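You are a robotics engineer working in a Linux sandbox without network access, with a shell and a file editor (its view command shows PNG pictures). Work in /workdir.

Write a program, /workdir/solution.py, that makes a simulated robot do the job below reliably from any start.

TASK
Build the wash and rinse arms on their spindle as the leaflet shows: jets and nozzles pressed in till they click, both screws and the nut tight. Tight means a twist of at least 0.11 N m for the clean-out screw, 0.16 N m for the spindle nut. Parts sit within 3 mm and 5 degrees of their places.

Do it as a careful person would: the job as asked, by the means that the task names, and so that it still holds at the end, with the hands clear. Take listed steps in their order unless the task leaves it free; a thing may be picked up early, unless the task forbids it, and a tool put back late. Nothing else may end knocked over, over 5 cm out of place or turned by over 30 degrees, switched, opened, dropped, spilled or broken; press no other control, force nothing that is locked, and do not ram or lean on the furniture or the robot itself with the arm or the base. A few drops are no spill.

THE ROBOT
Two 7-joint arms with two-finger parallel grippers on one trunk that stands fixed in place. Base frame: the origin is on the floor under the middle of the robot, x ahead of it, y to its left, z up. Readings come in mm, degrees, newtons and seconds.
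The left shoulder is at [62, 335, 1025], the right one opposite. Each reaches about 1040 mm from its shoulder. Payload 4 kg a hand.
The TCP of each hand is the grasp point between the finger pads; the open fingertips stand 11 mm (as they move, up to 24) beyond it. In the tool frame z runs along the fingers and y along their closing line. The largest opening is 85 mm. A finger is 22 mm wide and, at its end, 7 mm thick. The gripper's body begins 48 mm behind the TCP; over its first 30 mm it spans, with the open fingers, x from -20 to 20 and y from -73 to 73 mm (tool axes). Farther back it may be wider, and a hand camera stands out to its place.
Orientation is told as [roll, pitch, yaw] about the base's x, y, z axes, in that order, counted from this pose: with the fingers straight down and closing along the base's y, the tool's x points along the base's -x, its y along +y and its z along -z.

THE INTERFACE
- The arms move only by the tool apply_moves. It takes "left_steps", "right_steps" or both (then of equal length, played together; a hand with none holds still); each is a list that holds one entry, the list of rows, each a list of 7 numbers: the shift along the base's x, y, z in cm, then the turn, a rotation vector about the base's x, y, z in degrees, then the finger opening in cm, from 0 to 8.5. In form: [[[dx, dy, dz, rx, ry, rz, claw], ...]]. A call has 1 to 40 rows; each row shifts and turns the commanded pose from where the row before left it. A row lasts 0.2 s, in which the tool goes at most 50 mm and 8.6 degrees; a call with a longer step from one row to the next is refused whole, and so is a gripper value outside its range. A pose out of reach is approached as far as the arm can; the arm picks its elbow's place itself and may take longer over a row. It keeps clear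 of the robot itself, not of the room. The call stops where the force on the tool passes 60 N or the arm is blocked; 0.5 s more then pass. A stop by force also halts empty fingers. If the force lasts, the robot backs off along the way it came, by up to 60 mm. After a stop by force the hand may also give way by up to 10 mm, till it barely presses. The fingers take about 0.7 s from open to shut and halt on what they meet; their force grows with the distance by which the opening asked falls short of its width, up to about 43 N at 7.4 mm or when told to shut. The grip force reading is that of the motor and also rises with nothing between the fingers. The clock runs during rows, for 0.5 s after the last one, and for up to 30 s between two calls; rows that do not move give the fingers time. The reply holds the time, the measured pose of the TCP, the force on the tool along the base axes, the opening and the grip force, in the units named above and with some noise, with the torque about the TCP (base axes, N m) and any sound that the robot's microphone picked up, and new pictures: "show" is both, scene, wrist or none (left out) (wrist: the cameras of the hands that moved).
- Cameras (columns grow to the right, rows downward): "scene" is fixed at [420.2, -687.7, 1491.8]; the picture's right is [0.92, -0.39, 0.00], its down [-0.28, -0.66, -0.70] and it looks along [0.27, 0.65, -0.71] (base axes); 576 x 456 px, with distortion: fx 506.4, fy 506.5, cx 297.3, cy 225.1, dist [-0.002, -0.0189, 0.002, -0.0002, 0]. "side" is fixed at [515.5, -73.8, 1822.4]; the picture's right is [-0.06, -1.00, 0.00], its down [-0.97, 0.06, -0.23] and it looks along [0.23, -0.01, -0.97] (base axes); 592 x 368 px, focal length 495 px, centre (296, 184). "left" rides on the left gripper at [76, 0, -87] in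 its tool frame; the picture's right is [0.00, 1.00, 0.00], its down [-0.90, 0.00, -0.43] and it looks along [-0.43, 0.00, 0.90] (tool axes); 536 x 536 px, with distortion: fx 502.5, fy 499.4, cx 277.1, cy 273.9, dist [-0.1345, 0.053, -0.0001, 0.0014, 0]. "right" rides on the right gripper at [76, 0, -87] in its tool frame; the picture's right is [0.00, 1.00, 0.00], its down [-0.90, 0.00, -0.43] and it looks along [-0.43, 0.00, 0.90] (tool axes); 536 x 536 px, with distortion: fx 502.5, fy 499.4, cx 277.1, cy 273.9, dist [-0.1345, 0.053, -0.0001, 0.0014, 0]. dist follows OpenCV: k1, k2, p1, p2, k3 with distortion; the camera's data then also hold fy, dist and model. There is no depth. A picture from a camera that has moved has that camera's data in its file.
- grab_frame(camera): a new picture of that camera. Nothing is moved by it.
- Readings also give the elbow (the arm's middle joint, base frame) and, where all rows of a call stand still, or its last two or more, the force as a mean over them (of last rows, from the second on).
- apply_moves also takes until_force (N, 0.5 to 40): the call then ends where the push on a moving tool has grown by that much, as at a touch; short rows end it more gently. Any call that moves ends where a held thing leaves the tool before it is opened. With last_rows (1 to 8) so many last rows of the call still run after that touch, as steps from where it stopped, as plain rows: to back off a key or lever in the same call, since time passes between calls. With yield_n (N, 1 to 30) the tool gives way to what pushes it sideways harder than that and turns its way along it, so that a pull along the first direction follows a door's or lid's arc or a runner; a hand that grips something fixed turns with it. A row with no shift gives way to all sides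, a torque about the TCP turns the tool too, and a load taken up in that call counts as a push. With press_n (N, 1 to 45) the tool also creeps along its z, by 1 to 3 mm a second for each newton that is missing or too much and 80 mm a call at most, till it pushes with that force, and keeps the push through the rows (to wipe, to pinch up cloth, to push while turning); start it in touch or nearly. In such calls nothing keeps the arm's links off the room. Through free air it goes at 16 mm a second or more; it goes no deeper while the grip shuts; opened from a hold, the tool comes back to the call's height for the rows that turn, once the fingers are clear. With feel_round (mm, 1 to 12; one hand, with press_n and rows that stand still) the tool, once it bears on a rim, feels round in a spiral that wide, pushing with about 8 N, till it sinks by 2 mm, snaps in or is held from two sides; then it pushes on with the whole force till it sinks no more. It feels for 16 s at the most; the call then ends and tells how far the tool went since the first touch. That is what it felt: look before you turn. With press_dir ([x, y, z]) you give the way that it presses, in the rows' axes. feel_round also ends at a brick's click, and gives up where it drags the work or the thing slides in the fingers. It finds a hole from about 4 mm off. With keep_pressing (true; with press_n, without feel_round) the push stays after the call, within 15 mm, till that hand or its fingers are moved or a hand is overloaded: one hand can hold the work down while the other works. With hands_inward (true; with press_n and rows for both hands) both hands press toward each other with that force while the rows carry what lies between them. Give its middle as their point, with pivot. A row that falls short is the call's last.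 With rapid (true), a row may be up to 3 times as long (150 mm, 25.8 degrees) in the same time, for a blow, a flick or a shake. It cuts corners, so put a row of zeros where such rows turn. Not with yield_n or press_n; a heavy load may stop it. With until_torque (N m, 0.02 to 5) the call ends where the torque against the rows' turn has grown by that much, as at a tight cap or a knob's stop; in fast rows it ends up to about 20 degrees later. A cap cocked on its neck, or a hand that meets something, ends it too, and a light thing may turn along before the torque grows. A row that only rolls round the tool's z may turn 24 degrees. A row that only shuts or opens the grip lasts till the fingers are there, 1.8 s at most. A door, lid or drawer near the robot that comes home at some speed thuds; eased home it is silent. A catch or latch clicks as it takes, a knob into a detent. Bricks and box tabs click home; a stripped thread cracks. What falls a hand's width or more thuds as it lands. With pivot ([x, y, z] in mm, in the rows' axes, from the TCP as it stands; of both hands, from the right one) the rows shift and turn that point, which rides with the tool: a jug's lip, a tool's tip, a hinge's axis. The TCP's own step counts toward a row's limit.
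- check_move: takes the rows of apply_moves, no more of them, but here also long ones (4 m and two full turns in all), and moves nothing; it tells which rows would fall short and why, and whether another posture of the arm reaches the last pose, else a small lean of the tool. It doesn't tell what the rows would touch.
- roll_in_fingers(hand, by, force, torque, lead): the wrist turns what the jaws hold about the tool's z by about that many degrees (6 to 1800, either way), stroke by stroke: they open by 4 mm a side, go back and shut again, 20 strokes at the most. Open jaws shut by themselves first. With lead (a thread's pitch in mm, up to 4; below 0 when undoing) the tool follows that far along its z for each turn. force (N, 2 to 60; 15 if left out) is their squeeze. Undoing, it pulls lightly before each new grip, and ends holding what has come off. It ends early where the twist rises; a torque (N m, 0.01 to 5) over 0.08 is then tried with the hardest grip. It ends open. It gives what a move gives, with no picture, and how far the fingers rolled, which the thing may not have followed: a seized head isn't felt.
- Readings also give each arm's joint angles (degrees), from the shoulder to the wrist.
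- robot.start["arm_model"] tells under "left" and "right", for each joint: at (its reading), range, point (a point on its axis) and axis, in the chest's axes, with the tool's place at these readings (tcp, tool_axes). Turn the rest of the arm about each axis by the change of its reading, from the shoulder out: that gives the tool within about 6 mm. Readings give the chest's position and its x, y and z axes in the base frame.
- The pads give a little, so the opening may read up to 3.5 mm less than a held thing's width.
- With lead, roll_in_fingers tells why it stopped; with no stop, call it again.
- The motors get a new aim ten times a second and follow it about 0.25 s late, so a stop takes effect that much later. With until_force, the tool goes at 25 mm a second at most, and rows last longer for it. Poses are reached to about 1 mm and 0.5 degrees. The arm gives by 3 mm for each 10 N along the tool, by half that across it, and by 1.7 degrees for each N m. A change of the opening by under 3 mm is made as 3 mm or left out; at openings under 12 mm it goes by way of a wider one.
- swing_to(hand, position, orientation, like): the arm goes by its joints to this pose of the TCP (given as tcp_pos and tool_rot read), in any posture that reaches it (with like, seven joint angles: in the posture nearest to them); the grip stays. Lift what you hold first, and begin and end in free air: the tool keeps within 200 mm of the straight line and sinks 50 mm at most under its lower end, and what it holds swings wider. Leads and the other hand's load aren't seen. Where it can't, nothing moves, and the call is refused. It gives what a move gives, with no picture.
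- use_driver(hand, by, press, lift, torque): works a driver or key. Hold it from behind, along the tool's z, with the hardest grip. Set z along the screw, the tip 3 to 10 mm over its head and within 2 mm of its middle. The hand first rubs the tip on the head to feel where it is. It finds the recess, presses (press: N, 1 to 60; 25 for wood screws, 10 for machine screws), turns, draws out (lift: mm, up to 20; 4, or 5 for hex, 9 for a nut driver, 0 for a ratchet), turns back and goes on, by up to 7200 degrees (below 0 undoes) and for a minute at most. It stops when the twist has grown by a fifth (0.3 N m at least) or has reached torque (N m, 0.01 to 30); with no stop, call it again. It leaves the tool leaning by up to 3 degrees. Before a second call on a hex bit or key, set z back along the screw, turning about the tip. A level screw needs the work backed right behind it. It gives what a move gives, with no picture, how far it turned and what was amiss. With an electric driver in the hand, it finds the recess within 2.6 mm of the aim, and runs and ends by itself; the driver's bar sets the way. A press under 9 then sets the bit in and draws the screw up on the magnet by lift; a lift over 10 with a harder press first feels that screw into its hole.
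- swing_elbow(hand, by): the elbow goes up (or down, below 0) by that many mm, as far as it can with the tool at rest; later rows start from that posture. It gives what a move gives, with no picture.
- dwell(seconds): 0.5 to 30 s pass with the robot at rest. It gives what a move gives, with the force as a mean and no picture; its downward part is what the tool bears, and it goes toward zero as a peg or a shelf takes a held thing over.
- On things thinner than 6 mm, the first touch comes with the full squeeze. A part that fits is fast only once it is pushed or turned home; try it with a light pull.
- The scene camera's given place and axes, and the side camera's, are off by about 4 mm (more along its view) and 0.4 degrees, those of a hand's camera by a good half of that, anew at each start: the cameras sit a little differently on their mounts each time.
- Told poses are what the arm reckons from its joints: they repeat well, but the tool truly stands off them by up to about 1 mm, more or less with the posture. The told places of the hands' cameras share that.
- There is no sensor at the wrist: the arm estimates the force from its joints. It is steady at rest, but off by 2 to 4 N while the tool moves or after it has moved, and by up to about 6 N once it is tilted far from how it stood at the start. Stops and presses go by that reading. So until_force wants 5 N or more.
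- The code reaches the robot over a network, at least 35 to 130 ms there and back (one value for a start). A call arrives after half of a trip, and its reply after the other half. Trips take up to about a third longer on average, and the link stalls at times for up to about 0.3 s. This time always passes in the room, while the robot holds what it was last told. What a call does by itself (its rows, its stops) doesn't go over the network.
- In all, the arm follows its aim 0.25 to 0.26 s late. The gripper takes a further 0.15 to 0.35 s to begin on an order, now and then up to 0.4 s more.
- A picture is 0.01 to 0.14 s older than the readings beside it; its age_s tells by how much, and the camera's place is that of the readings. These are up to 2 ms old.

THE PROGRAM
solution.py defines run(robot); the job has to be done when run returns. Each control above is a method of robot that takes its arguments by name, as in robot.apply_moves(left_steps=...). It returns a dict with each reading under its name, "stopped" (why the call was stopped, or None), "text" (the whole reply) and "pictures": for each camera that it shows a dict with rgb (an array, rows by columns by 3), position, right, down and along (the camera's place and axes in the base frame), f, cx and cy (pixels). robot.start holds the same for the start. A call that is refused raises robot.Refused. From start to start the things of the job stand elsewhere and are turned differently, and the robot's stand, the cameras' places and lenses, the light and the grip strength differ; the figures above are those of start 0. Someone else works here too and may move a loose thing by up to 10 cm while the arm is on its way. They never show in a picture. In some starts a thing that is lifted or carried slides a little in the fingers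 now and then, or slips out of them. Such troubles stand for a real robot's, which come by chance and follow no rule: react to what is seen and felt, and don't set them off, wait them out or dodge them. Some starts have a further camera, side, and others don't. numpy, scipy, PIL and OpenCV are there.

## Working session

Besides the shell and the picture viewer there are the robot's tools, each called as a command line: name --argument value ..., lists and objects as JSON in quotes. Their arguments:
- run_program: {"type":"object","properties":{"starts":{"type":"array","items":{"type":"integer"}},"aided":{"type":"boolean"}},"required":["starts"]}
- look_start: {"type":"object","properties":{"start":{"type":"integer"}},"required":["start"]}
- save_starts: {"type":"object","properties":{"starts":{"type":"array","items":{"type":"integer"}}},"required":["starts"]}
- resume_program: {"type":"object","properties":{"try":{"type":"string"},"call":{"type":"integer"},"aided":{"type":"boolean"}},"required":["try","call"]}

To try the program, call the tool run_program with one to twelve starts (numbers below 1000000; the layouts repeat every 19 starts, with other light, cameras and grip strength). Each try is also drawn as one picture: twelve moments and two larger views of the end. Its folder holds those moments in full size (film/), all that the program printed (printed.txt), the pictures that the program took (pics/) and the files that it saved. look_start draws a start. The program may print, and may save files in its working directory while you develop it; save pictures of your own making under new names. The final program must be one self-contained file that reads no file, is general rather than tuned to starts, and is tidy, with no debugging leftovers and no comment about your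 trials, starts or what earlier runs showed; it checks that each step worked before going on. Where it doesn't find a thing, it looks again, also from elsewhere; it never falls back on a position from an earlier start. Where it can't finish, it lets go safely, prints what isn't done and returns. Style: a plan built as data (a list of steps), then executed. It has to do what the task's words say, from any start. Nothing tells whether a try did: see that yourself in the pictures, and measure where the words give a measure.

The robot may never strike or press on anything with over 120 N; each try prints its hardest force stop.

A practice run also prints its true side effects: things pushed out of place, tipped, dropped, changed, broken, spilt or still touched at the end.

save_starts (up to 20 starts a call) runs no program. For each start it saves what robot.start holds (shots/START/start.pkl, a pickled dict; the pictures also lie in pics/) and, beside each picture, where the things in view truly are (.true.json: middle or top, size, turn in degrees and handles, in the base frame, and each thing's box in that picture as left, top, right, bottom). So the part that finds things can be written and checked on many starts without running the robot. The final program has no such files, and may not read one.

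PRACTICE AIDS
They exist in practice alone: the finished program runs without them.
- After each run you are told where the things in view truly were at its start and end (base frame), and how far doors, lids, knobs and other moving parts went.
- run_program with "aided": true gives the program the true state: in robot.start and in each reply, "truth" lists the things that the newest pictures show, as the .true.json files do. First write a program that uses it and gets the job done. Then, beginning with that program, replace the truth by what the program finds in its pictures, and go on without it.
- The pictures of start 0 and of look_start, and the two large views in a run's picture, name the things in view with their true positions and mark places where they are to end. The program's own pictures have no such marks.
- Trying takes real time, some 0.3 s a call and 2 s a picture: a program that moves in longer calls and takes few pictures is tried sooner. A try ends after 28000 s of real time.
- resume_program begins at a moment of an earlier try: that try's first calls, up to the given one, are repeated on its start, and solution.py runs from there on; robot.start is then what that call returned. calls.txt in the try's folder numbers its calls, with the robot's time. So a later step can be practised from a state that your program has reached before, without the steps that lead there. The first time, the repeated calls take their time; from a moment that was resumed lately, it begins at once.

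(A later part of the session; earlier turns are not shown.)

```bash
cd /workdir && cat src/motion.py src/parts.py
```

```text
import contextlib

import cv2
import numpy as np
from scipy.spatial.transform import Rotation

UP = np.array([0.0, 0.0, 1.0])
FINGERS_DOWN = np.diag([-1.0, 1.0, -1.0])
EASY_POSTURE = [0, 30, 0, 90, 0, 30, 0]
WRIST = 309.5          # from the TCP back to the wrist
SHORTEST_SPAN, LONGEST_SPAN = 280, 720     # from the shoulder to the wrist
CAMERA = np.array([76.0, 0, -87])
ATTEMPTS = 6
CRUISE = 990           # with the TCP this high, hand and load clear the spindle


class Trouble(Exception):
    """A step did not work out, and may be tried again."""


class Moved(Trouble):
    """The stand, or something on it, is not where it was last seen."""


class Lost(Trouble):
    """A loose part is neither in the fingers nor standing ready."""

    def __init__(self, hand, part, what):
        super().__init__(f'the {part.name} {what}')
        hand.part = None
        if part.outline is None and not hand.astray:
            hand.astray = part


class Failure(Exception):
    """A step did not work out, and another attempt would not help."""


# ---------------------------------------------------------------- geometry

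def heading(angle):
    """The level unit vector at this angle (degrees) from the base's x."""
    return np.array([np.cos(np.radians(angle)), np.sin(np.radians(angle)), 0.0])


def unit(vectors):
    return vectors / np.maximum(np.linalg.norm(vectors, axis=-1, keepdims=True), 1e-9)


def grid(xs, ys, zs=(0.0,)):
    return np.stack(np.meshgrid(xs, ys, zs), axis=-1).reshape(-1, 3)


def bearing(vector):
    return float(np.degrees(np.arctan2(vector[1], vector[0])))


def wrap(angle, period=360.0):
    return (angle + period / 2) % period - period / 2


def at_height(point, z):
    return np.array([point[0], point[1], z], float)


def gap(a, b):
    """The level distance of two points."""
    return float(np.hypot(a[0] - b[0], a[1] - b[1]))


def lean(azimuth, tilt):
    """Tool axes with the fingers pointing down and, by tilt, toward azimuth; the camera rides on that side."""
    sin, cos = np.sin(np.radians(tilt)), np.cos(np.radians(tilt))
    x = heading(azimuth) * cos + UP * sin
    z = heading(azimuth) * sin - UP * cos
    return np.column_stack([x, np.cross(z, x), z])


def finger_end(width):
    """How far the fingertips stand beyond the TCP at this opening."""
    return float(np.interp(width, [0, 15, 24, 30, 44, 60, 72, 85], [24.3, 24.7, 24.5, 24.0, 22.4, 19.1, 15.8, 11.1]))


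def toe(rot, width):
    """From the TCP to the lowest place between the fingertips, in the base's axes."""
    return rot @ np.array([-11.0 if rot[2, 0] > 0.05 else 0.0, 0.0, finger_end(width)])


def hand_points(width):
    """Points on a hand that opens to 4 mm a side over this width, up to its wrist, in the tool's axes."""
    end = finger_end(width)
    fingers = [grid([-half, 0, half], np.outer([-1, 1], [width / 2 + 1, width / 2 + 4 + thick]).ravel(), [end - back])
               for back, half, thick in ((0, 10, 7), (1.5, 11, 7), (10, 11, 8), (22, 11, 10), (35, 14, 17), (50, 18, 30))]
    return np.vstack([*fingers, grid([-20, 20], [-60, -30, 0, 30, 60], [-48, -78]), grid([-42, 0, 42], [-42, 0, 42], [-100, -150, -210]),
                      grid([-60, 0, 60], [-60, 0, 60], [-260, -310, -360]), CAMERA + grid([-24, 24], [-24, 0, 24], [-24, 12])])


def clearance(points, posts):
    """How far each set of points stays clear of posts, which are rows of x, y, top and radius."""
    aside = np.linalg.norm(points[..., None, :2] - posts[:, :2], axis=-1) - posts[:, 3]
    return np.maximum(aside, points[..., None, 2] - posts[:, 2]).min(axis=(-2, -1))


# ---------------------------------------------------------------- the hands

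class Hand:
    """One arm: moves through waypoints, keeps track of the commanded pose and of what it holds."""

    def __init__(self, robot, side):
        self.robot, self.side = robot, side
        self.shoulder = np.array(robot.start['chest position']) + [62, 335 if side == 'left' else -335, 0]
        self.clicked = False
        self.part, self.hold = None, np.zeros(3)    # what it holds, and where that part's top is in the tool's axes
        self.read(robot.start)
        self.aim, self.aim_rot = self.pos, self.rot
        self.opening = self.width
        self.camera_shift = np.zeros(3)
        self.origin = self.pos, self.rot            # where it took the last part, and in which pose
        self.others, self.seats = [], []            # where more of that kind stand, and where parts have stood
        self.astray, self.ready = None, None        # a part that got away, and its top's place once it stands again

    def read(self, reply):
        self.reply = reply
        self.pos = np.array(reply[self.side + '_tcp_pos'], float)
        turn = Rotation.from_euler('xyz', reply[self.side + '_tool_rot'], degrees=True)
        self.rot = turn.as_matrix() @ FINGERS_DOWN
        self.force = np.array(reply[self.side + '_ft_force'], float)
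        self.width = reply[self.side + '_grip_width']
        self.stopped = reply.get('stopped')
        self.short = 'out of reach' in reply['text']
        self.listen(reply)
        if self.part and 'left the tool' in (self.stopped or ''):
            self.aim, self.aim_rot = self.pos, self.rot
            raise Lost(self, self.part, 'has slipped out of the fingers')

    def listen(self, reply):
        self.clicked |= any('snap' in line or 'click' in line for line in reply['text'].splitlines() if 'heard' in line)

    def call(self, control, **arguments):
        """Use one of the robot's own routines; it leaves the commanded pose where the tool is."""
        self.read(getattr(self.robot, control)(hand=self.side, **arguments))
        self.aim, self.aim_rot = self.pos, self.rot

    def swing(self, pos, rot):
        angles = Rotation.from_matrix(rot @ FINGERS_DOWN).as_euler('xyz', degrees=True)
        self.call('swing_to', position=pos.tolist(), orientation=angles.tolist(), like=EASY_POSTURE)

    def steps(self, rows):
        claw = float(np.clip(self.opening, 0, 85)) / 10
        return {self.side + '_steps': [[[*(float(v) / 10 for v in row[:3]), *(float(v) for v in row[3:]), claw] for row in rows]]}

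    def play(self, rows, **options):
        self.read(self.robot.apply_moves(**self.steps(rows), **options))

    def get_over(self, pos, rot):
        """Swing to high over a pose. True if the arm can come down to it from there."""
        if not self.reaches(pos, rot):
            return False
        try:
            self.swing(self.within_reach(at_height(pos, CRUISE), rot), rot)
        except self.robot.Refused as refusal:
            log('REFUSED', refusal)  #D
            return False
        text = self.robot.check_move(**self.steps([[*(pos + UP * 60 - self.aim), 0, 0, 0], [0, 0, -60, 0, 0, 0]]))['text']
        log('CHECK', self.reply[self.side + '_joint angles'], text[:300].replace('\n', '|'))  #D
        return 'every row is in reach' in text

    def move(self, *legs, opening=None, **options):
        """Go through legs of (TCP place, tool axes or None, mm a row). True if it came to the end."""
        if opening is not None:
            self.opening = opening
        rows, pos, rot = [], self.aim, self.aim_rot
        for goal, goal_rot, step in legs:
            goal_rot = rot if goal_rot is None else goal_rot
            shift, turn = goal - pos, Rotation.from_matrix(goal_rot @ rot.T).as_rotvec(degrees=True)
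            count = int(max(1, np.ceil(np.linalg.norm(shift) / step), np.ceil(np.linalg.norm(turn) / 8.4)))
            rows += [np.concatenate([shift, turn]) / count] * count
            pos, rot = goal, goal_rot
        rows = rows or [np.zeros(6)]
        while rows:
            batch, rows = rows[:40], rows[40:]
            self.play(batch, **options)
            if self.stopped or self.short:
                self.aim, self.aim_rot = self.pos, self.rot
                return False
        miss = self.pos - pos
        twist = Rotation.from_matrix(self.rot @ rot.T).as_rotvec()
        trust = 0.3 if np.linalg.norm(miss) < 2.5 else 1.0
        if np.abs(self.force).max() > 7:
            trust = 0.0
        self.aim, self.aim_rot = pos + trust * miss, Rotation.from_rotvec(trust * twist).as_matrix() @ rot
        return True

    def go(self, *legs, opening=None):
        """The same through free air, where a stop is a trouble."""
        if not self.move(*legs, opening=opening):
            raise Trouble(f'the {self.side} hand did not get through ({self.stopped or "out of reach"})')

    def span(self, pos, rot):
        """The distance from the shoulder to the wrist in this pose."""
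        return np.linalg.norm(pos - rot[:, 2] * WRIST - self.shoulder, axis=-1)

    def reaches(self, pos, rot):
        return (self.span(pos, rot) > SHORTEST_SPAN) & (self.span(pos, rot) < LONGEST_SPAN)

    def within_reach(self, pos, rot):
        """This place, shifted toward the shoulder or away from it as far as need be."""
        while not self.reaches(pos, rot):
            pos = pos + 4 * np.sign(500 - self.span(pos, rot)) * heading(bearing(pos - rot[:, 2] * WRIST - self.shoulder))
        return pos

    def travel(self, pos, rot, opening=None):
        """Go up, across above everything on the table, and down."""
        if opening not in (None, self.opening) and self.aim[2] < 830:
            self.go((at_height(self.aim, 850), None, 25))
        legs = []
        if gap(self.aim, pos) > 60:
            if self.aim[2] < CRUISE:
                legs.append((self.within_reach(at_height(self.aim, CRUISE), self.aim_rot), None, 40))
            legs.append((self.within_reach(at_height(pos, max(pos[2], CRUISE)), rot), rot, 45))
        self.go(*legs, (pos, rot, 35), opening=opening)

    def rise(self):
        if self.aim[2] < CRUISE - 5:
            self.go((self.aim + UP * min(50, CRUISE - self.aim[2]), None, 25), (self.within_reach(at_height(self.aim, CRUISE), self.aim_rot), None, 35))

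    def settle(self, pos, rot, tolerance):
        """Go to a pose and mend what is left of the miss."""
        self.go((pos, rot, 6))
        for _ in range(3):
            if gap(self.pos, pos) <= tolerance:
                break
            self.aim = self.aim + 0.5 * (self.pos - self.aim)
            self.go((pos, rot, 6))

    def look(self):
        reply = self.robot.grab_frame(camera=self.side)
        self.listen(reply)
        return View(reply['pictures'][self.side], self)

    def held_top(self):
        """Where the middle of the held part's top is."""
        return self.pos + self.rot @ self.hold

    def carrying(self, top, rot=None):
        """The TCP's place that has the held part's top there."""
        return top - (self.aim_rot if rot is None else rot) @ self.hold



# ---------------------------------------------------------------- the kit

def bar_marks(length, width, z, hub, holes):
    """Edge marks of an arm's bar along x, with its holes given as (radius, diameter)."""
    marks = []
    for end in (-1, 1):
        marks += [line([end * (hub / 2 + 6), side * width / 2, z], [end * (length / 2 - 3), side * width / 2, z], [0, 1, 0], 16)
                  for side in (-1, 1)]
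        marks += [line([end * length / 2, -width / 3, z], [end * length / 2, width / 3, z], [1, 0, 0], 4)]
        marks += [circle(diameter, z, end * radius, 8) for radius, diameter in holes]
    return np.vstack(marks)


def plate_marks(length, width, z):
    marks = []
    for side in (-1, 1):
        marks += [line([16 - length / 2, side * width / 2, z], [length / 2 - 16, side * width / 2, z], [0, 1, 0], 30),
                  line([side * length / 2, 16 - width / 2, z], [side * length / 2, width / 2 - 16, z], [1, 0, 0], 22)]
    return np.vstack(marks)


class Part:
    """One kind of part. Depths count down from its top.

    top: the height of its top where it lies ready; seated: the same once it is fitted.
    rims: (diameter, depth) of the round edges that show from above; face: diameters at which its tint shows,
    on at least this share of the points; clear: the least score of a find.
    grip: how deep the fingers take it; tilt: how far the hand leans meanwhile.
    profile: (depth, diameter) at the corners of its side; bore: the same for its hole's mouth.
    An axis points from the top to the foot, and such places count from the middle of the head.
    """

    def __init__(self, name, tint, diameter, height, top, seated, rims, face, grip=0.0, tilt=35,
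                 share=0.6, clear=0.33, outline=None, profile=None, bore=(0, 0), **more):
        self.name, self.tint, self.diameter, self.height, self.top, self.seated = name, tint, diameter, height, top, seated
        self.rims = np.vstack([circle(size, -depth) for size, depth in rims])
        self.face = np.vstack([circle(size, count=10)[:, :3] for size in face])
        self.grip, self.tilt, self.share, self.clear, self.outline = grip, tilt, share, clear, outline
        self.marks = self.rims if outline is None else np.vstack([self.rims, outline])
        self.profile, self.bore = np.array(profile or [(0, diameter), (height, diameter)], float), bore
        self.middle = self.profile[self.profile[:, 1] == diameter, 0].mean()
        self.two_sided = profile is None and bore[0] == 0
        self.blob = 0.15 if self.two_sided else 0.3
        self.contrast = {'brass': 1.0, 'black': 0.1, 'pale': 0.1}.get(tint, 0.4)
        self.__dict__.update(more)

    def depth(self, axis):
        """How far its lowest point lies under the middle of its head."""
        return float(np.max((self.middle - self.profile[:, 0]) * axis[2] + self.profile[:, 1] / 2 * np.hypot(*axis[:2])))

    def contains(self, axis, points):
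        along = points @ axis
        radius = np.linalg.norm(points - along[..., None] * axis, axis=-1)
        inside = radius < np.interp(along + self.middle, self.profile[:, 0], self.profile[:, 1] / 2, 0, 0) - 0.05
        return inside & (radius > self.two_sided * self.bore[1] / 2)

    def sketch(self, axis, toward):
        """Marks on the edges that show to an eye in that direction."""
        side = unit(np.cross(axis, toward + 1e-4))
        points, tangents = [], []
        for depth, diameter in [*self.profile, self.bore]:
            angles = np.linspace(0, 2 * np.pi, int(30 * diameter / self.diameter), endpoint=False)[:, None]
            outward = np.cos(angles) * side + np.sin(angles) * np.cross(axis, side)
            points.append(axis * (depth - self.middle) + outward * diameter / 2)
            tangents.append(np.cross(axis, outward))
        depths = np.arange(1, self.height, self.diameter / 12)[:, None]
        for way in (-0.5, 0.5):
            points.append(axis * (depths - self.middle) + way * side * np.interp(depths, *self.profile.T))
            tangents.append(axis + 0 * depths)
        points, tangents = np.vstack(points), np.vstack(tangents)
        hidden = self.contains(axis, points[:, None] + np.outer([0.5, 1.5, 3, 5, 8, 12, 17], toward)).any(axis=1)
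        return np.hstack([points, unit(np.cross(tangents, toward))])[~hidden]

    def shadow(self, axis, toward):
        """Points that fill its outline for an eye in that direction."""
        steps = np.arange(-12, 13) * self.diameter / 10
        side = unit(np.cross(toward, [0, 1, 0]))
        points = grid(steps, steps) @ np.array([side, np.cross(toward, side), toward])
        return points[self.contains(axis, points[:, None] + np.outer(steps, toward)).any(axis=1)]


TABLE, MAT = 740, 748
SPINDLE_TIP = 900
TIP_MARKS = np.vstack([circle(8), circle(9.8, -1), circle(13.4, -16), circle(16, -17)])

STAND = Part('spindle stand', 'pale', 52, 46, 786, 786, [(52, 0), (64, 30)], [100], clear=0.27,
             outline=plate_marks(180, 130, -36))
THRUST_WASHER = Part('thrust washer', 'red', 42, 9, 757, 795, [(41.8, 0), (19, 0)], [30], grip=7.5, bore=(0, 19))
BUSH = Part('bearing bush', 'brass', 24, 34, 782, 829, [(23.6, 0.5), (17.6, 1)], [21], grip=20, share=0.3, bore=(0, 17.6))
SPACER = Part('arm spacer', 'black', 28, 22, 770, 851, [(27.8, 0), (18.8, 0)], [23.5], grip=16, bore=(0, 18.8))
TOP_WASHER = Part('top washer', 'green', 30, 8, 756, 883, [(29.6, 0), (19, 0)], [24.5], grip=6.5, bore=(0, 19))
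NUT = Part('spindle nut', 'pale', 34, 24, 772, 908, [(33.6, 0)], [8, 18, 28], grip=15, share=0.9, bore=(24, 11), pitch=1.5)
WASH_ARM = Part('wash arm', 'pale', 44, 33, 781, 828, [(43.8, 0), (27.4, 0)], [36], grip=13, skew=25, bar=823, breadth=30, dip=0.065,
                outline=bar_marks(280, 30, -5, 44, [(44, 11), (72, 11), (100, 11), (126, 16)]))
RINSE_ARM = Part('rinse arm', 'pale', 32, 24, 772, 875, [(31.6, 0), (16.6, 1.5)], [26], grip=16, skew=15, bar=872, breadth=18, dip=0.015,
                 outline=bar_marks(250, 18, -3, 32, [(58, 8), (112, 8)]))
SCREW = Part('clean-out screw', 'black', 26, 33, 781, 843, [(24, 0), (26, 1.5)], [8, 18], grip=14, tilt=15, share=0.9, clear=0.2,
             profile=[(0, 24), (1.5, 26), (24, 26), (24, 14), (32, 14), (33, 12)],
             arm=WASH_ARM, free=7, hole=np.vstack([circle(16.5), circle(14.5, -1)]), pitch=2.0)
JET = Part('wash jet', 'blue', 16, 21, 769, 834, [(3.2, 0), (12, 0), (16, 2)], [8, 13], grip=9.5, tilt=25, clear=0.27,
           profile=[(0, 12), (2, 16), (13, 16), (13, 9), (19.5, 9), (21, 6.5)], bore=(0, 3.2),
           arm=WASH_ARM, free=9, hole=np.vstack([circle(11.5), circle(9.5, -1)]))
NOZZLE = Part('rinse nozzle', 'brass', 14, 20, 768, 884, [(3.2, 0), (10, 0), (13.8, 3)], [7, 12], grip=10.5, tilt=20, share=0.15,
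              profile=[(0, 10), (2.5, 14), (14, 14), (14, 6), (19, 6), (20, 4.5)], bore=(0, 3.2),
              arm=RINSE_ARM, free=2, hole=np.vstack([circle(8.5), circle(7.3, -0.6)]))

KITS = {'left': (THRUST_WASHER, BUSH, WASH_ARM, SPACER, RINSE_ARM, TOP_WASHER, NUT), 'right': (SCREW, JET, NOZZLE)}


# ---------------------------------------------------------------- standing a part up

def at_rest(part, middle, axis, floor):
    """A measured pose, made exact if it shows the part standing or lying on the floor."""
    exact = lean(bearing(axis), 90 * round(np.degrees(np.arccos(-axis[2])) / 90))[:, 2]
    if axis @ exact > 0.98 and abs(middle[2] - part.depth(exact) - floor) < 3.5:
        middle, axis = at_height(middle, floor + part.depth(exact)), exact
    return middle, -axis if part.two_sided and axis @ [-0.1, 0, 1] > 0 else axis


def regrips(hand, part, middle, axis, floor, posts):
    """The ways to take a part across its head and set it down upright or, failing that, on its side.

    Each is (cost, TCP place, tool axes, the hand's tilt at setting down, the part's tilt then).
    """
    end, points, found = finger_end(part.diameter), hand_points(part.diameter), []
    holds = grid(np.arange(-9, 9.1, 0.5), [0], end - np.arange(-2, 7.1, 0.5))
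    head = np.linspace(-1, 1, 9) * (part.middle - part.profile[part.profile[:, 1] == part.diameter, 0].min())
    posts = posts[(np.linalg.norm(posts[:, :2] - middle[:2], axis=1) < 4 * (posts[:, 2] - TABLE)) | (posts[:, 2] > 800)]

    def above(rot, height):
        """For which holds the hand stays off a floor this far under the middle of the head."""
        return height + (points @ rot[2]).min() - holds @ rot[2] > 0.6

    for azimuth, tilt in grid(bearing(axis) + np.arange(0, 360, 15), np.arange(5, 65, 5))[:, :2]:
        z = lean(azimuth, tilt)[:, 2]
        across = unit(np.cross(axis, z) + 1e-3 * heading(azimuth + 90))
        for y in (across, -across) if abs(across[2]) < 0.3 else ():
            rot = np.column_stack([np.cross(y, z), y, z])
            places, slant = middle - holds @ rot.T, np.degrees(np.arctan2(axis @ rot[:, 0], axis @ z))
            touch = holds[:, None] + np.outer(head, axis @ rot)
            bite = np.clip(np.minimum(11 - np.abs(touch[..., 0]), end - touch[..., 2]), 0, 6).mean(axis=1)
            fine = (bite > 1.2) & (rot[2, 0] > -0.66) & above(rot, middle[2] - floor) & hand.reaches(places, rot)
            for goal in (0, 90, -90, 115, -115):
                after = wrap(goal - slant)
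                picks = np.flatnonzero(fine & above(lean(0, after), part.depth(lean(0, goal)[:, 2])))
                if len(picks) and -40 <= after <= 62:
                    picks = picks[np.argsort(-bite[picks])][::len(picks) // 16 + 1]
                    costs = (2 * np.maximum(3 - clearance(places[picks, None] + points @ rot.T, posts), 0) + 8 / bite[picks]
                             + 15 * abs(y[2]) + abs(goal) / 9 + max(-after, 0) / 20 + (1 - rot[0, 0]) / 2)
                    found.append((costs.min(), places[picks[costs.argmin()]], rot, after, goal))
    return found
```

```bash
cd /workdir && cat src/vision.py; cat build.py; cat src/dbg.py
```

```text
# ---------------------------------------------------------------- seeing

# Hue and its spread, least and most saturation, darkest and lightest value (the table's is 1).
TINTS = {'red': (0, 22, 0.4, 1, 0.1, 9), 'brass': (38, 25, 0.22, 1, 0.1, 9), 'green': (135, 40, 0.15, 1, 0.1, 9),
         'blue': (214, 20, 0.18, 1, 0.1, 9), 'black': (0, 180, 0, 0.24, 0, 0.75), 'pale': (0, 180, 0, 0.2, 0.55, 9),
         'purple': (270, 28, 0.18, 1, 0.1, 9)}


def circle(diameter, z=0.0, x=0.0, count=32):
    """Edge marks of a level circle: rows of a point and the direction across the edge."""
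    angles = np.linspace(0, 2 * np.pi, count, endpoint=False)
    across = np.column_stack([np.cos(angles), np.sin(angles), 0 * angles])
    return np.hstack([across * diameter / 2 + [x, 0, z], across])


def line(start, end, across, count):
    """Edge marks of a straight edge."""
    return np.hstack([np.linspace(start, end, count), np.tile(across, (count, 1))])


def turned(marks, rot):
    return np.hstack([marks[:, :3] @ rot.T, marks[:, 3:] @ rot.T])


def spin(angle):
    return Rotation.from_euler('z', angle, degrees=True).as_matrix()


class View:
    """A picture of a hand's camera, with the hand's pose at that moment."""

    def __init__(self, picture, hand):
        self.rgb = picture['rgb'].astype(np.float32)
        self.tcp, self.rot, self.width = hand.pos, hand.rot, hand.width
        self.load = (hand.held_top(), hand.part.diameter / 2) if hand.part else None
        self.eye = np.array(picture['position'], float) + hand.rot @ hand.camera_shift
        self.axes = np.array([picture['right'], picture['down'], picture['along']], float)
        self.lens = np.array([[picture['f'], 0, picture['cx']], [0, picture.get('fy', picture['f']), picture['cy']], [0, 0, 1]])
        self.dist = np.array(picture.get('dist', [0] * 5), float)
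        self.tones = np.log(self.rgb + 25)

    def project(self, points):
        local = (points - self.eye).astype(np.float32) @ self.axes.T.astype(np.float32)
        depth = np.maximum(local[..., 2], 1)
        x, y = np.clip(local[..., 0] / depth, -1, 1), np.clip(local[..., 1] / depth, -1, 1)
        k1, k2, p1, p2, k3 = (float(k) for k in self.dist)
        square = x * x + y * y
        gain = 1 + square * (k1 + square * (k2 + square * k3))
        column = x * gain + 2 * p1 * x * y + p2 * (square + 2 * x * x)
        row = y * gain + 2 * p2 * x * y + p1 * (square + 2 * y * y)
        (fx, _, cx), (_, fy, cy) = self.lens[:2].tolist()
        return column * fx + cx, row * fy + cy

    def on_level(self, pixels, z):
        """Where the rays through these pixels meet the height z."""
        flat = cv2.undistortPoints(np.array(pixels, float).reshape(-1, 1, 2), self.lens, self.dist)[:, 0]
        rays = np.column_stack([flat, np.ones(len(flat))]) @ self.axes
        return self.eye + rays * ((z - self.eye[2]) / rays[:, 2:])

    def sample(self, image, points):
        return cv2.remap(image, *self.project(points), cv2.INTER_LINEAR, borderMode=cv2.BORDER_REPLICATE)

    def in_sight(self, points):
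        """Which points lie in the picture, and not behind the fingers or what they hold."""
        column, row = self.project(points)
        seen = (column > 3) & (row > 3) & (column < self.rgb.shape[1] - 4) & (row < self.rgb.shape[0] - 4)
        eye, local = (self.eye - self.tcp) @ self.rot, (points - self.tcp) @ self.rot
        for x in (12.0, 6.0, 0.0, -6.0, -12.0):
            part = (x - eye[0]) / np.minimum(local[..., 0] - eye[0], -1e-3)
            crossing = eye + part[..., None] * (local - eye)
            behind = finger_end(self.width) + 1 - crossing[..., 2]
            aside = np.abs(crossing[..., 1]) - self.width / 2
            seen &= ~((part < 1.02) & (behind > 0) & (aside > -1.0) & (aside < 9 + behind))
        if self.load:
            top, radius = self.load
            crossing = self.eye + (points - self.eye) * (top[2] - self.eye[2]) / (points[..., 2:] - self.eye[2])
            seen &= (points[..., 2] > top[2] - 8) | (np.linalg.norm(crossing - top, axis=-1) > radius + 1)
        return seen

    def edge_scores(self, marks, places, angle, width):
        """How well the marks, turned by angle and set at each of the places, lie on edges: 0 to 1."""
        marks = turned(marks, spin(angle))
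        pixel = np.linalg.norm(places.mean(axis=0) - self.eye) / self.lens[0, 0]
        width = max(width, 0.8 * pixel)
        tones = cv2.GaussianBlur(self.tones, (0, 0), max(0.6, 0.5 * width / pixel))
        scores = []
        for batch in np.array_split(places, len(places) // 4000 + 1):
            points = batch[:, None] + marks[:, :3]
            step = self.sample(tones, points + width * marks[:, 3:]) - self.sample(tones, points - width * marks[:, 3:])
            contrast = np.sqrt((step ** 2).sum(axis=2))
            scores.append((contrast / (contrast + 0.4)).mean(axis=1))
        return np.concatenate(scores)

    def fit(self, marks, place, angle=0.0, reach=4.0, swing=0.0, rise=0.0, step=0.7, hide=True):
        """Shift and turn the marks till they lie on the picture's edges. Gives the place, the angle and a score."""
        place = np.array(place, float)
        if hide:
            marks = marks[self.in_sight(place + marks[:, :3] @ spin(angle).T)]
        if len(marks) < 12:
            return place, angle, 0.0
        degrees = np.degrees(1 / np.linalg.norm(marks[:, :2], axis=1).max())
        spans = np.array([reach, reach, rise, swing / degrees])
        while True:
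            x, y, z, turns = (step * np.arange(-count, count + 1) for count in np.ceil(spans / step))
            places = place + grid(x, y, z)
            angles = angle + turns * degrees
            scores = np.array([self.edge_scores(marks, places, a, step) for a in angles])
            best = np.unravel_index(scores.argmax(), scores.shape)
            place, angle = places[best[1]], angles[best[0]]
            if step < 0.1:
                return place, float(angle), float(scores.max())
            spans, step = np.minimum(spans, 1.2 * step), step * 0.4

    def tinted(self, tint, points):
        """Which of these points show the named colour."""
        hsv = cv2.cvtColor(self.rgb / 255, cv2.COLOR_RGB2HSV)
        greys = self.rgb[(hsv[..., 1] < 0.2) & (hsv[..., 2] > np.median(hsv[..., 2]) * 0.8)]
        white = np.median(greys, axis=0) if len(greys) > 500 else np.full(3, 190, np.float32)
        hue, saturation, value = cv2.split(cv2.cvtColor(self.rgb / white, cv2.COLOR_RGB2HSV))
        middle, spread, least, most, darkest, lightest = TINTS[tint]
        match = (np.abs(wrap(hue - middle)) <= spread) & (saturation >= least) & (saturation * value <= most * (value + 0.1))
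        match = (match & (value >= darkest) & (value <= lightest)).astype(np.float32)
        flat = points.reshape(-1, points.shape[-2], 3)
        samples = [self.sample(match, batch) for batch in np.array_split(flat, len(flat) // 20000 + 1)]
        return np.concatenate(samples).reshape(points.shape[:-1]) > 0.5

    def search(self, part, z, on_mat):
        """All the upright parts of this kind whose tops are at height z, as (place, angle, score), best first."""
        offsets = np.arange(-230, 231, 1.5)
        places = self.on_level([self.lens[:2, 2]], z)[0] + grid(offsets, offsets)
        places = places[self.in_sight(places)]
        if len(places):
            places = places[self.tinted(part.tint, places[:, None] + part.face).mean(axis=1) >= part.share]
        if len(places) and on_mat:
            border = circle(part.diameter + 18, MAT - z, count=16)[:, :3]
            places = places[self.tinted('purple', places[:, None] + border).mean(axis=1) >= 0.3]
        if not len(places):
            return []
        scores, found = self.edge_scores(part.rims, places, 0, 1.2), []
        for _ in range(12):
            place = places[scores.argmax()]
            if scores.max() < 0.15:
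                break
            scores[np.linalg.norm(places - place, axis=1) < 24] = 0
            if part.outline is None:
                found.append(self.fit(part.rims, place, reach=1.5))
            elif len(found) < 4:
                place, angle, _ = self.fit(part.marks, place, reach=1.5, swing=90, step=1.5)
                found.append(self.fit(part.marks, place, angle, reach=1.5, swing=1))
        return sorted((item for item in found if item[2] >= part.clear), key=lambda item: -item[2])

    def blobs(self, part, known):
        """Places low over the table where something of this part's colour and size shows, apart from the known ones."""
        offsets, z = np.arange(-260, 261, 1.5), TABLE + 6 + part.diameter / 2
        places = (self.on_level([self.lens[:2, 2]], z)[0] + grid(offsets, offsets)).reshape(len(offsets), -1, 3)
        shown = self.tinted(part.tint, places)
        for point, radius in known:
            shown &= np.linalg.norm(places - self.eye - (point - self.eye) * (z - self.eye[2]) / (point[2] - self.eye[2]), axis=-1) > radius
        size = part.diameter / 1.5
        shown = cv2.morphologyEx(shown * 1.0, cv2.MORPH_CLOSE, cv2.getStructuringElement(cv2.MORPH_ELLIPSE, (7, 7)))   # over glints
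        strength = cv2.GaussianBlur(shown, (0, 0), 0.3 * size) - cv2.GaussianBlur(shown, (0, 0), size)
        peaks = (strength == cv2.dilate(strength, np.ones((int(1.5 * size),) * 2))) & (strength > part.blob) & self.in_sight(places)
        return [place for place in places[peaks] if self.fit(circle(part.diameter), place, reach=part.diameter / 5, step=1.0)[2] > 0.2]

    def foreground(self):
        """How surely each pixel shows something other than the ground round it or a shadow on that: 0 to 1."""
        ground = cv2.medianBlur(self.rgb.astype(np.uint8), 91).astype(np.float32) + 1
        shade = np.clip(self.rgb.sum(axis=2, keepdims=True) / ground.sum(axis=2, keepdims=True), 0.55, 1.1)
        change = cv2.GaussianBlur(self.tones - np.log(ground * shade + 25), (0, 0), 0.7)
        return np.clip(np.linalg.norm(change, axis=2) / 0.2 - 0.6, 0, 1)


def locate(views, part, place):
    """Fit a round part, lying any way, to several pictures. Gives the middle of its head, its axis and an edge score."""
    masks = [view.foreground() for view in views]
    size = part.diameter / 16

    def best(axis, places, width):
        edges = cover = 0
        for view, mask in zip(views, masks):
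            toward = unit(view.eye - place)
            edges = edges + view.edge_scores(part.sketch(axis, toward), places, 0, width)
            cover = cover + (view.sample(mask, places[:, None] + part.shadow(axis, toward)) - 0.6).sum(axis=1) / 60
        scores = edges + cover * part.contrast
        return scores.max(), places[scores.argmax()], axis, edges[scores.argmax()] / len(views)

    def refine(found):
        for step in (1.0, 0.6, 0.35, 0.2):
            _, middle, axis, _ = found
            side = unit(np.cross(axis, [0.1, 0.01, 1]))
            places = middle + grid(*[step * size * np.arange(-2, 3)] * 3)
            found = max((best(unit(axis + 0.16 * step * (a * side + b * np.cross(axis, side))), places, 0.8 * step * size)
                         for a in (-1, 0, 1) for b in (-1, 0, 1)), key=lambda item: item[0])
        return found

    axes = [lean(turn, tilt)[:, 2] for tilt in np.arange(0, 91 if part.two_sided else 181, 22.5)
            for turn in np.linspace(0, 360, int(16 * np.sin(np.radians(tilt))) + 1, endpoint=False)]
    shifts = grid(*[np.arange(-3, 4) * 1.7 * size] * 2, np.arange(0, 19, 3.0))
    rough = sorted((best(axis, at_height(place, TABLE + part.depth(axis)) + shifts, 1.2 * size) for axis in axes), key=lambda item: -item[0])
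    starts = []
    for found in rough:
        if all(found[2] @ start[2] < 0.8 for start in starts):
            starts.append(found)
    return max(map(refine, starts[:3]), key=lambda item: item[0])[1:]


def pad_marks(width):
    """The outlines of both finger pads, in the tool's axes."""
    end, marks = finger_end(width), []
    for side in (-1, 1):
        face, back = side * width / 2, side * (width / 2 + 1.4)
        marks += [line([-7, face, end], [7, face, end], [0, 1, 0], 14),
                  line([-10.7, face, end - 4], [-10.7, face, end - 16], [0, 1, 0], 10),
                  line([11, back, end - 4], [11, back, end - 30], [0, 1, 0], 14),
                  line([9.6, face, end - 1.4], [9.6, back, end - 1.4], [0.7, 0, 0.7], 6)]
    return np.vstack(marks)

"""python build.py dev [first last [run]] | final"""
import sys,json,re
src=lambda n: open(f'src/{n}.py').read()
body=src('motion')+src('vision')+src('parts')
if sys.argv[1]=='dev':
    first,last=(int(a) for a in sys.argv[2:4]) if len(sys.argv)>2 else (0,99)
    state=json.load(open(f'runs/{sys.argv[4]}/state{first:02d}.json')) if len(sys.argv)>4 else None
    text=body+f'FIRST, LAST, STATE = {first}, {last}, {state!r}\n'+src('dbg')+src('job')
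    if state: print('resume at call',state['n'])
elif sys.argv[1]=='exp':
    state=json.load(open(f'runs/{sys.argv[3]}/state{sys.argv[4]}.json')) if len(sys.argv)>3 else None
    text=body+f'FIRST, LAST, STATE = 0, 99, {state!r}\n'+src('dbg')+src('job')+'\n'+src(sys.argv[2])+'''

def run(robot):
    robot = Spy(robot); job = Job(robot); STATE and robot.restore(job); experiment(robot, job)
'''
    if state: print('resume at call',state['n'])
else:
    text=''.join(l for l in (body+src('job')).splitlines(True) if not l.rstrip().endswith('#D'))
compile(text,'solution.py','exec'); open('solution.py','w').write(text)


# ---- development only
import pickle, time, json
_log = open('log.txt', 'w', buffering=1)
def log(*a): print(*a, file=_log)
class Spy:
    def __init__(s, robot):
        s._r = robot; s.start = robot.start; s.Refused = robot.Refused; s.n = 0; s.tag = ''; s.t0 = time.time(); s.truth = robot.start.get('truth'); s.last = robot.start; s.known = {}
        s.note(s.truth)
    def note(s, truth):
        for t in truth or []: s.known[t['name']] = t
    def __getattr__(s, name):
        def f(**kw):
            r = getattr(s._r, name)(**kw); s.n += 1
            if r.get('truth') is not None: s.truth = r['truth']; s.note(s.truth)
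            if name != 'grab_frame' and name != 'check_move': s.last = r
            sides = [kw['hand']] if 'hand' in kw else [k[:-6] for k in kw if k.endswith('_steps')]
            opt = {k: (np.round(v, 1).tolist() if not isinstance(v, (str, float, int)) else v) for k, v in kw.items() if not k.endswith('_steps') and k not in ('hand', 'show', 'like')}
            rows = [len(kw[k][0]) for k in kw if k.endswith('_steps')]
            skip = ('joint angles', 'elbow', 'chest', 'tcp_pos', 'tool_rot', 'ft_force', 'torque:', 'grip_width', 'gripper_force', 'clock', 'joints allow', 'mean force', 'stopped', 'stops so far')
            if name not in ('grab_frame', 'check_move'):
                for h in sides:
                    log(f" {s.n} {h[0]} {name[:4] if name != 'apply_moves' else rows[0]} {opt or ''} {r[h+'_tcp_pos']} {r[h+'_tool_rot']} F{r[h+'_ft_force']} Tz{r[h+'_torque'][2]} w{r[h+'_grip_width']} t{r['clock']}/{time.time()-s.t0:.0f}",
                          '|'.join(l[:120] for l in r['text'].split('\n') if not any(k in l[:32] for k in skip)), ('STOP ' + r['stopped'][-70:][:50] if 'as much as was asked' not in r['stopped'] else 'TOUCH') if r['stopped'] else '')
            for cam, p in (r.get('pictures') or {}).items():
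                q = dict(p); q['png'] = cv2.imencode('.png', q.pop('rgb')[..., ::-1])[1].tobytes()
                q['state'] = {k: v for k, v in s.last.items() if k not in ('pictures', 'truth', 'arm_model')}; q['truth'] = r.get('truth'); q['cam'] = cam
                pickle.dump(q, open(f'p{s.n:03d}_{cam[0]}_{s.tag}.pkl', 'wb'))
            return r
        return f
    def show(s, *names, near=None):
        for n in names:
            ts = [t for t in s.truth or [] if n in t['name']]
            if near is not None and ts: ts = [min(ts, key=lambda t: gap(t['centre'], near))]
            for t in ts: log('    TRUE', t['name'], t['centre'], t['yaw'], t['tilt'], t['foot_top_z'])
    def restore(s, job):
        job.spindle, job.plate = np.array(STATE['spindle']), STATE['plate']
        job.angles = {a: STATE['angles'][a.name] for a in (WASH_ARM, RINSE_ARM) if a.name in STATE['angles']}
        for h, d in zip((job.left, job.right), STATE['hands']):
            h.aim, h.aim_rot, h.camera_shift, h.hold = (np.array(d[k]) for k in ('aim', 'aim_rot', 'camera_shift', 'hold'))
            h.opening = d['opening']; h.part = next((p for p in globals().values() if isinstance(p, Part) and p.name == d['part']), None)
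        s.n = STATE['n']
        job.steadied, job.spot = STATE.get('steadied', False), None if STATE.get('spot') is None else np.array(STATE['spot'])
        for h, d in zip((job.left, job.right), STATE['hands']):
            h.clicked = d.get('clicked', False); h.origin = tuple(np.array(o) for o in d['origin']) if d.get('origin') else h.origin; h.others = [np.array(o) for o in d.get('others', [])]; h.seats = [o for o in d.get('seats', []) if len(o) == 4]; h.astray = next((p for p in globals().values() if isinstance(p, Part) and p.name == d.get('astray')), None)
    def save(s, job, label, **extra):
        state = dict(n=s.n, steadied=job.steadied, spot=None if job.spot is None else job.spot.tolist(), spindle=None if job.spindle is None else job.spindle.tolist(), plate=job.plate, angles={a.name: float(v) for a, v in job.angles.items()},
                     hands=[dict({k: getattr(h, k).tolist() for k in ('aim', 'aim_rot', 'camera_shift', 'hold')}, opening=float(h.opening), clicked=bool(h.clicked), origin=h.origin and [o.tolist() for o in h.origin], part=h.part and h.part.name, others=[o.tolist() for o in h.others], seats=np.array(h.seats).tolist(), astray=h.astray and h.astray.name) for h in (job.left, job.right)],
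                     **{k: np.array(v).tolist() for k, v in extra.items()})
        json.dump(state, open(f'state{label}.json', 'w'))
    def skip(s, job, number, name):
        fresh = s.start['clock'] < 1
        if (number < FIRST and not fresh) or number > LAST + 1: return True
        if number == FIRST and STATE and not fresh: s.restore(job)
        s.save(job, f'{number:02d}')
        log(f'=== {number} {name} call {s.n} t={s.last["clock"]}')
        return number > LAST
```

```bash
cd /workdir && sed -n 272,432p src/job.py
```

```text
                       for cost, *way in regrips(hand, shape, point, direction, floor, posts)), key=lambda way: way[0])
        log('ways', len(ways), spot, [(round(w[0], 1), w[1].diameter, round(bearing(w[4][:, 2])), round(np.degrees(np.arccos(-w[4][2, 2])) * np.sign(w[4][2, 0])), round(w[5]), w[6]) for w in ways[:5]])  #D
        for _, part, middle, pos, rot, tilt, goal in ways[:60]:
            if not any(gap(pos - rot[:, 2] * 100, other) < 12 for other in self.tried) and hand.get_over(pos, rot):
                break
        else:
            self.tried = []
            raise Trouble(f'the {part.name} lies where the fingers cannot take it')
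        self.tried.append(pos - rot[:, 2] * 100)
        hand.go((pos + UP * 60, rot, 35), opening=part.diameter + 8)
        log('hold', ((middle - pos) @ rot).round(1))  #D
        self.grasp(hand, part, middle, pos, rot, 30)
        self.robot.tag = 'regrip'; hand.look(); self.robot.show(part.name, near=middle)  #D
        self.tried = []
        hand.rise()
        rest = spot + UP * part.depth(lean(0, goal)[:, 2])
        for turn in (0, 30, -30, 60, -60, 90, -90) + (120, -120, 150, -150, 180) * (goal == 0):
            rot = lean(turn + 180 * (goal < 0), tilt)
            pos = hand.carrying(rest, rot)
            if clearance(pos + hand_points(part.diameter) @ rot.T, posts) > 8 and hand.get_over(pos, rot):
                hand.origin = rest, rot
                hand.go((pos + UP * 12, rot, 30))
                self.check_width(hand)
                log('set down', turn, tilt, goal, self.lower(hand, rest[2] - 4, 1.5, limit=5))  #D
                return self.let_go(hand, 30)
        raise Trouble(f'the hand finds no way to set the {part.name} down')

    # ---- rings and arms

    def over_spindle(self, hand, aside=0.0):
        """Bring the held part right over the spindle's tip. A closed one is held aside for the look."""
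        part = hand.part
        self.park(self.other(hand))
        azimuth = bearing(self.spindle - hand.shoulder)
        rot = lean(azimuth, part.tilt)
        for _ in range(4):
            expected = at_height(self.spindle, SPINDLE_TIP + 12 + part.height)
            hand.travel(hand.carrying(expected - heading(azimuth) * aside, rot), rot)
            self.robot.tag = 'tip'  #D
            view = hand.look()
            self.check_hold(hand, view)
            self.sight_spindle(view)
            if gap(self.spindle, hand.held_top() + heading(azimuth) * aside) < 2:
                hand.settle(hand.carrying(at_height(self.spindle, SPINDLE_TIP + 4 + part.height), rot), rot, 0.5)
                return
        raise Trouble(f'the {part.name} does not come over the spindle')

    def lower(self, hand, z, step, limit=8):
        """Lower the held part till its top is at height z or it bears on something. Gives how far it is short."""
        for _ in range(6):
            before = hand.held_top()[2]
            arrived = hand.move((hand.aim + UP * (z - before), None, step), until_force=limit)
            if arrived or hand.held_top()[2] > before - 1 or hand.held_top()[2] < z + 2.5:
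                break
        return hand.held_top()[2] - z

    def feel_in(self, hand, radius, force=6):
        """Feel round with the held part till it drops into its place."""
        hand.play([np.zeros(6)] * 3, press_n=force, press_dir=[0, 0, -1], feel_round=radius)
        hand.aim, hand.aim_rot = hand.pos, hand.rot

    def stack(self, part):
        """Slide a ring or an arm down the spindle."""
        hand = self.left
        self.take(hand, part)
        self.over_spindle(hand)
        for _ in range(3):
            short = self.lower(hand, part.seated - 1.5, 5) - 1.5
            log('lowered', round(short, 1))  #D
            if short < 4.5:
                break
            self.feel_in(hand, 3)
        else:
            hand.go((at_height(hand.aim, CRUISE - 20), None, 15))
            raise Trouble(f'the {part.name} does not go down the spindle')
        self.let_go(hand, 955 - hand.aim[2])

    def see_stacked(self, part):
        """See that a ring or an arm lies on its seat."""
        self.robot.tag = 'placed'  #D
        seat = at_height(self.spindle, part.seated)
        view = self.overlook(self.left, seat, 1130, bearing(self.spindle - self.left.shoulder))
        self.robot.show(part.name, 'stand')  #D
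        self.sight_plate(view)
        if part.outline is not None:
            self.angles[part] = self.working_angle(part)
            self.sight_arm(view, part)
        elif view.fit(part.rims, seat, reach=2)[2] < 0.28:
            raise Trouble(f'the {part.name} is not to be seen on its seat')
        log('seen', part.name, view.fit(part.rims, seat, reach=2)[2])  #D

    # ---- turning the arms

    def working_angle(self, arm):
        """Where a half of this arm points while the right hand fills its holes."""
        return bearing(self.right.shoulder - self.spindle) if arm is WASH_ARM else -62.0

    def least_tilt(self, hand, places, azimuth):
        """The most upright pose in which the shut fingertips reach all these places."""
        for tilt in range(10, 50, 5):
            rot = lean(azimuth, tilt)
            if all(hand.span(place - toe(rot, 0), rot) < LONGEST_SPAN - 8 for place in places):
                break
        return rot

    def push_round(self, arm, by):
        """Push an arm round with the right hand's fingertips, by this angle or as far as one push takes it."""
        hand, way, radius = self.right, np.sign(by), 100.0
        toward = bearing(hand.shoulder - self.spindle)
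        start = toward + way * ((way * (self.angles[arm] - toward) + 85) % 180 - 85)
        by = way * min(abs(by), 115 - way * (start - toward))
        z = arm.bar - 13

        def lead(angle):
            across = np.radians(angle - toward)
            return np.degrees(np.arcsin((12 * abs(np.sin(across)) + 7.5 * abs(np.cos(across)) + arm.breadth / 2) / radius))

        first, last = start - way * (lead(start) + 7), start + by - way * lead(start + by)
        slow = way * max(way * last - 8, way * first)
        angles = [*np.arange(first, slow, way * 4), *np.arange(slow, last, way * 1.2), last]
        places = [at_height(self.spindle, z) + heading(angle) * radius + heading(toward) * 8 for angle in angles]
        rot = self.least_tilt(hand, places, toward + 180)
        path = [place - toe(rot, 0) for place in places]
        self.park(self.left)
        hand.travel(path[0] + UP * (NUT.seated + 5 - z), rot, opening=0)
        if hand.move((path[0], rot, 5), until_force=9):
            hand.move(*[(pos, rot, 45) for pos in path[1:]], until_force=14)
            self.angles[arm] += by
        back = -way * heading(bearing(hand.pos + toe(rot, 0) - self.spindle) + 90) * 5
        hand.go((hand.aim + back, None, 5), (at_height(hand.aim + back, 945), None, 20))
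        self.survey()

    def turn(self, arm, angle, tolerance, period=360):
        """Turn an arm till its first half points that way (with a period of 180, either half)."""
        for _ in range(7):
            if abs(wrap(angle - self.angles[arm], period)) <= tolerance:
                return
            self.push_round(arm, wrap(angle - self.angles[arm], period))
        raise Trouble(f'the {arm.name} does not turn as it should')

    def present(self, arm, half):
        self.turn(arm, self.working_angle(arm) - 180 * half, 10)

    # ---- screws, jets and nozzles

    def over_hole(self, part, half, radius):
        """Bring the held part right over its hole. Gives the hole's place."""
        hand, arm = self.right, part.arm
        azimuth = bearing(self.spindle - hand.shoulder)
        if arm is RINSE_ARM:
            azimuth = bearing(self.spindle + heading(self.working_angle(arm)) * radius - hand.shoulder)
        rot = lean(azimuth, part.tilt)
        nadir = (rot @ (CAMERA - hand.hold)) * [1, 1, 0]
        for _ in range(3):
            outward = heading(self.angles[arm] + 180 * half)
            hole = at_height(self.spindle, arm.bar) + outward * radius
            hand.travel(hand.carrying(hole + UP * (30 + part.height) - nadir, rot), rot)
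            self.robot.tag = 'hole'  #D
            view = hand.look()
            self.check_hold(hand, view)
            hub, angle, score = view.fit(arm.marks, at_height(self.spindle, arm.seated), self.angles[arm], reach=2.5, swing=12, step=0.8)
```

```bash
cd /workdir && cat ed.py vt.py lg.py; cat src/e7.py src/e8.py src/e6.py; ls runs | tail -30
```

```text
def sub(path, old, new):
    s=open(path).read(); assert s.count(old)==1, (path, old[:60], s.count(old)); open(path,'w').write(s.replace(old,new))
def between(path, a, b, new):
    s=open(path).read(); i=s.index(a); j=s.index(b,i) if b else len(s); open(path,'w').write(s[:i]+new+s[j:])
M,W,P,J,D=(f'src/{n}.py' for n in ('motion','vision','parts','job','dbg'))
from dev import *
import types
src=''.join(open(f'src/{n}.py').read() for n in ('motion','vision','parts'))
exec(src)
SH={}
def hand_of(q):
    s=q['cam']; st=q['state']; h=types.SimpleNamespace()
    h.pos=np.array(st[s+'_tcp_pos'],float); h.rot=Rotation.from_euler('xyz',st[s+'_tool_rot'],degrees=True).as_matrix()@np.diag([-1.,1,-1]); h.width=st[s+'_grip_width']
    h.part=None; h.camera_shift=SH.get((os.path.dirname(q['file']),s),np.zeros(3)); return h
def V(q): return View(q,hand_of(q))
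def draw(v,pts,c=None,half=None,zoom=6,col=(0,255,0)):
    u,r=v.project(pts)
    if c is None: cu,cr=(u.min()+u.max())/2,(r.min()+r.max())/2
    else: cu,cr=[float(a) for a in v.project(np.array(c,float))]
    if half is None: half=max(u.max()-u.min(),r.max()-r.min())/2+8
    z=400/(2*half); M=np.array([[z,0,200-z*cu],[0,z,200-z*cr]])
    im=cv2.warpAffine(v.rgb,M,(400,400),flags=cv2.INTER_CUBIC).clip(0,255).astype(np.uint8)
    for a,b in zip(u,r): cv2.circle(im,(int(round(200+z*(a-cu))),int(round(200+z*(b-cr)))),1,col,-1)
    return im
RUNS=sorted(glob.glob('runs/01[34]_start*'),key=lambda s:int(s.split('start')[1]))
def Q(run,tag): return G(f'{run}/p*_{tag}.pkl')[0]
def calib(q):
    v=View(q,types.SimpleNamespace(**{**hand_of(q).__dict__,'camera_shift':np.zeros(3)}))
    p,a,s=v.fit(turned(pad_marks(85.2),v.rot),v.tcp,reach=8,rise=9,step=1.0,hide=False); return (v.tcp-p)@v.rot
if os.path.exists('v/sh.pkl'): SH.update(pickle.load(open('v/sh.pkl','rb')))
else:
    for run in RUNS:
        for s in ('left','right'): SH[run,s]=np.mean([calib(Q(run,s[0]+t)) for t in ('_survey','_survey2')],0)
    pickle.dump(SH,open('v/sh.pkl','wb'))
import json
def RUN(run):
    st=json.load(open(sorted(glob.glob(f'{run}/state*.json'))[-1]))
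    for s,h in zip(('left','right'),st['hands']): SH[run,s]=np.array(h['camera_shift'])
    return run
import sys,re
"""lg.py run [from step] [to step] [all]"""
run=sys.argv[1]; a=int(sys.argv[2]) if len(sys.argv)>2 else 0; b=int(sys.argv[3]) if len(sys.argv)>3 else 99; full=len(sys.argv)>4
step=0
for l in open(f'runs/{run}/log.txt'):
    if l.startswith('==='): step=int(l.split()[1])
    if not a<=step<=b: continue
    if re.match(r' \d+ [lr] ',l) and not full and not any(k in l for k in ('STOP','TOUCH','heard','roll','reach')): continue
    l=re.sub(r'np\.float64\(([^)]*)\)',r'\1',l); l=re.sub(r'array\(([^)]*)\)',r'\1',l); l=re.sub(r'(\.\d\d)\d+',r'\1',l); l=re.sub(r' +',' ',l).replace(', ',',').replace("'",'')
    print(l.rstrip()[:230])
def experiment(robot, job):
    hand = job.left
    hand.opening = 0
    hand.aim, hand.aim_rot = hand.pos, hand.rot
    rot = lean(bearing(hand.rot[:, 0]), 35)
    p0 = np.array([723.8, -82.0, 880.4])
    hand.move((p0 + UP * 3, rot, 10))
    for a, r in zip((-40, 80, 200, 20, 140, 260), (2.2, 2.2, 2.2, 2.8, 2.8, 2.8)):
        p = p0 + heading(a) * r
        hand.settle(p, rot, 0.3)
        hand.look(); log('TRY', a, r); robot.show('wash arm', 'bush')
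        ok = hand.move((p - UP * 14, None, 1), until_force=5)
        if not ok:
            job.feel_in(hand, 3)
        hand.look(); log('DOWN', ok); robot.show('wash arm', 'bush')
        hand.move((at_height(hand.aim, p0[2] + 2), None, 4))
def experiment(robot, job):
    hand = job.right
    hand.clicked = False; hand.part = None
    hand.aim, hand.aim_rot = hand.pos, hand.rot
    az = bearing(hand.rot[:, 0])
    job.spot = spot = np.array([803.65, -184.73, 884]) + heading(-63)
    try:
        job.plug(NOZZLE, 1, 112)
    except Trouble as t:
        log('TROUBLE', t)
    rot = lean(az, 15)
    hand.hold = toe(rot, 0) @ rot
    for off, wiggle in ((0, 0), (-3, 0), (-1, 2.0)):
        if hand.clicked: break
        s = spot + heading(az) * off
        hand.go((hand.carrying(s + UP * 14, rot), rot, 10), opening=0)
        hand.move((hand.carrying(s - UP * 3.7), None, 2))
        ring = np.array([[*heading(a) * wiggle, 0, 0, 0] for a in np.arange(28) * 90 + 45])
        hand.play(list(ring), press_n=45, press_dir=(-UP - heading(az) * 0.27).tolist())
        log('PRESS', off, wiggle, hand.force, (hand.held_top() - spot).round(1), hand.clicked)
        hand.aim, hand.aim_rot = hand.pos, hand.rot
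        hand.move((hand.pos + UP * 15, None, 5))
def experiment(robot, job):
    rng = np.random.default_rng(int(abs(robot.start['left_tcp_pos'][0] * 10)) + SEED)
    job.wake()
    job.find_stand()
    for k, part in enumerate(PARTS(rng)):
        hand = job.right if part in KITS['right'] else job.left
        try:
            log(f'=== {k} {part.name} call {robot.n}')
            carry_out(job, lambda job: job.take(hand, part), ())
            home = hand.origin
            h = rng.uniform(-20, 90)
            hand.go((hand.aim + UP * h + heading(rng.uniform(0, 360)) * rng.uniform(*ASIDE), None, 40))
            hand.part = None
            log('DROP', part.name, round(h + 45), hand.origin[0].round())
            hand.go(opening=part.diameter + 8)
            hand.astray = part
            robot.save(job, f'{k:02d}')
            t = time.time(); n = robot.n
            carry_out(job, lambda job: job.take(hand, part), ())
            log('RECOVERED', part.name, robot.n - n, round(time.time() - t))
            print('recovered', part.name, robot.n - n)
            hand.origin = home
            job.put_back(hand)
        except (Trouble, robot.Refused) as t:
            log('FAILED', part.name, t); print('FAILED', part.name, t)
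            return
SEED = 0
ASIDE = (4, 14)
PARTS = lambda rng: [[JET, NOZZLE, NOZZLE, JET][i] for i in rng.permutation(4)][:3]
027_start102
028_start210
028_start211
028_start212
028_start213
029_start214
029_start215
029_start216
029_start217
029_start218
029_start219
030_start300
030_start301
030_start302
030_start303
030_start304
030_start305
030_start306
030_start307
031_start307
032_start307
033_start307
034_start307
035_start307
036_start307
037_start307
038_start305
039_start305
040_start305
041_start305
```

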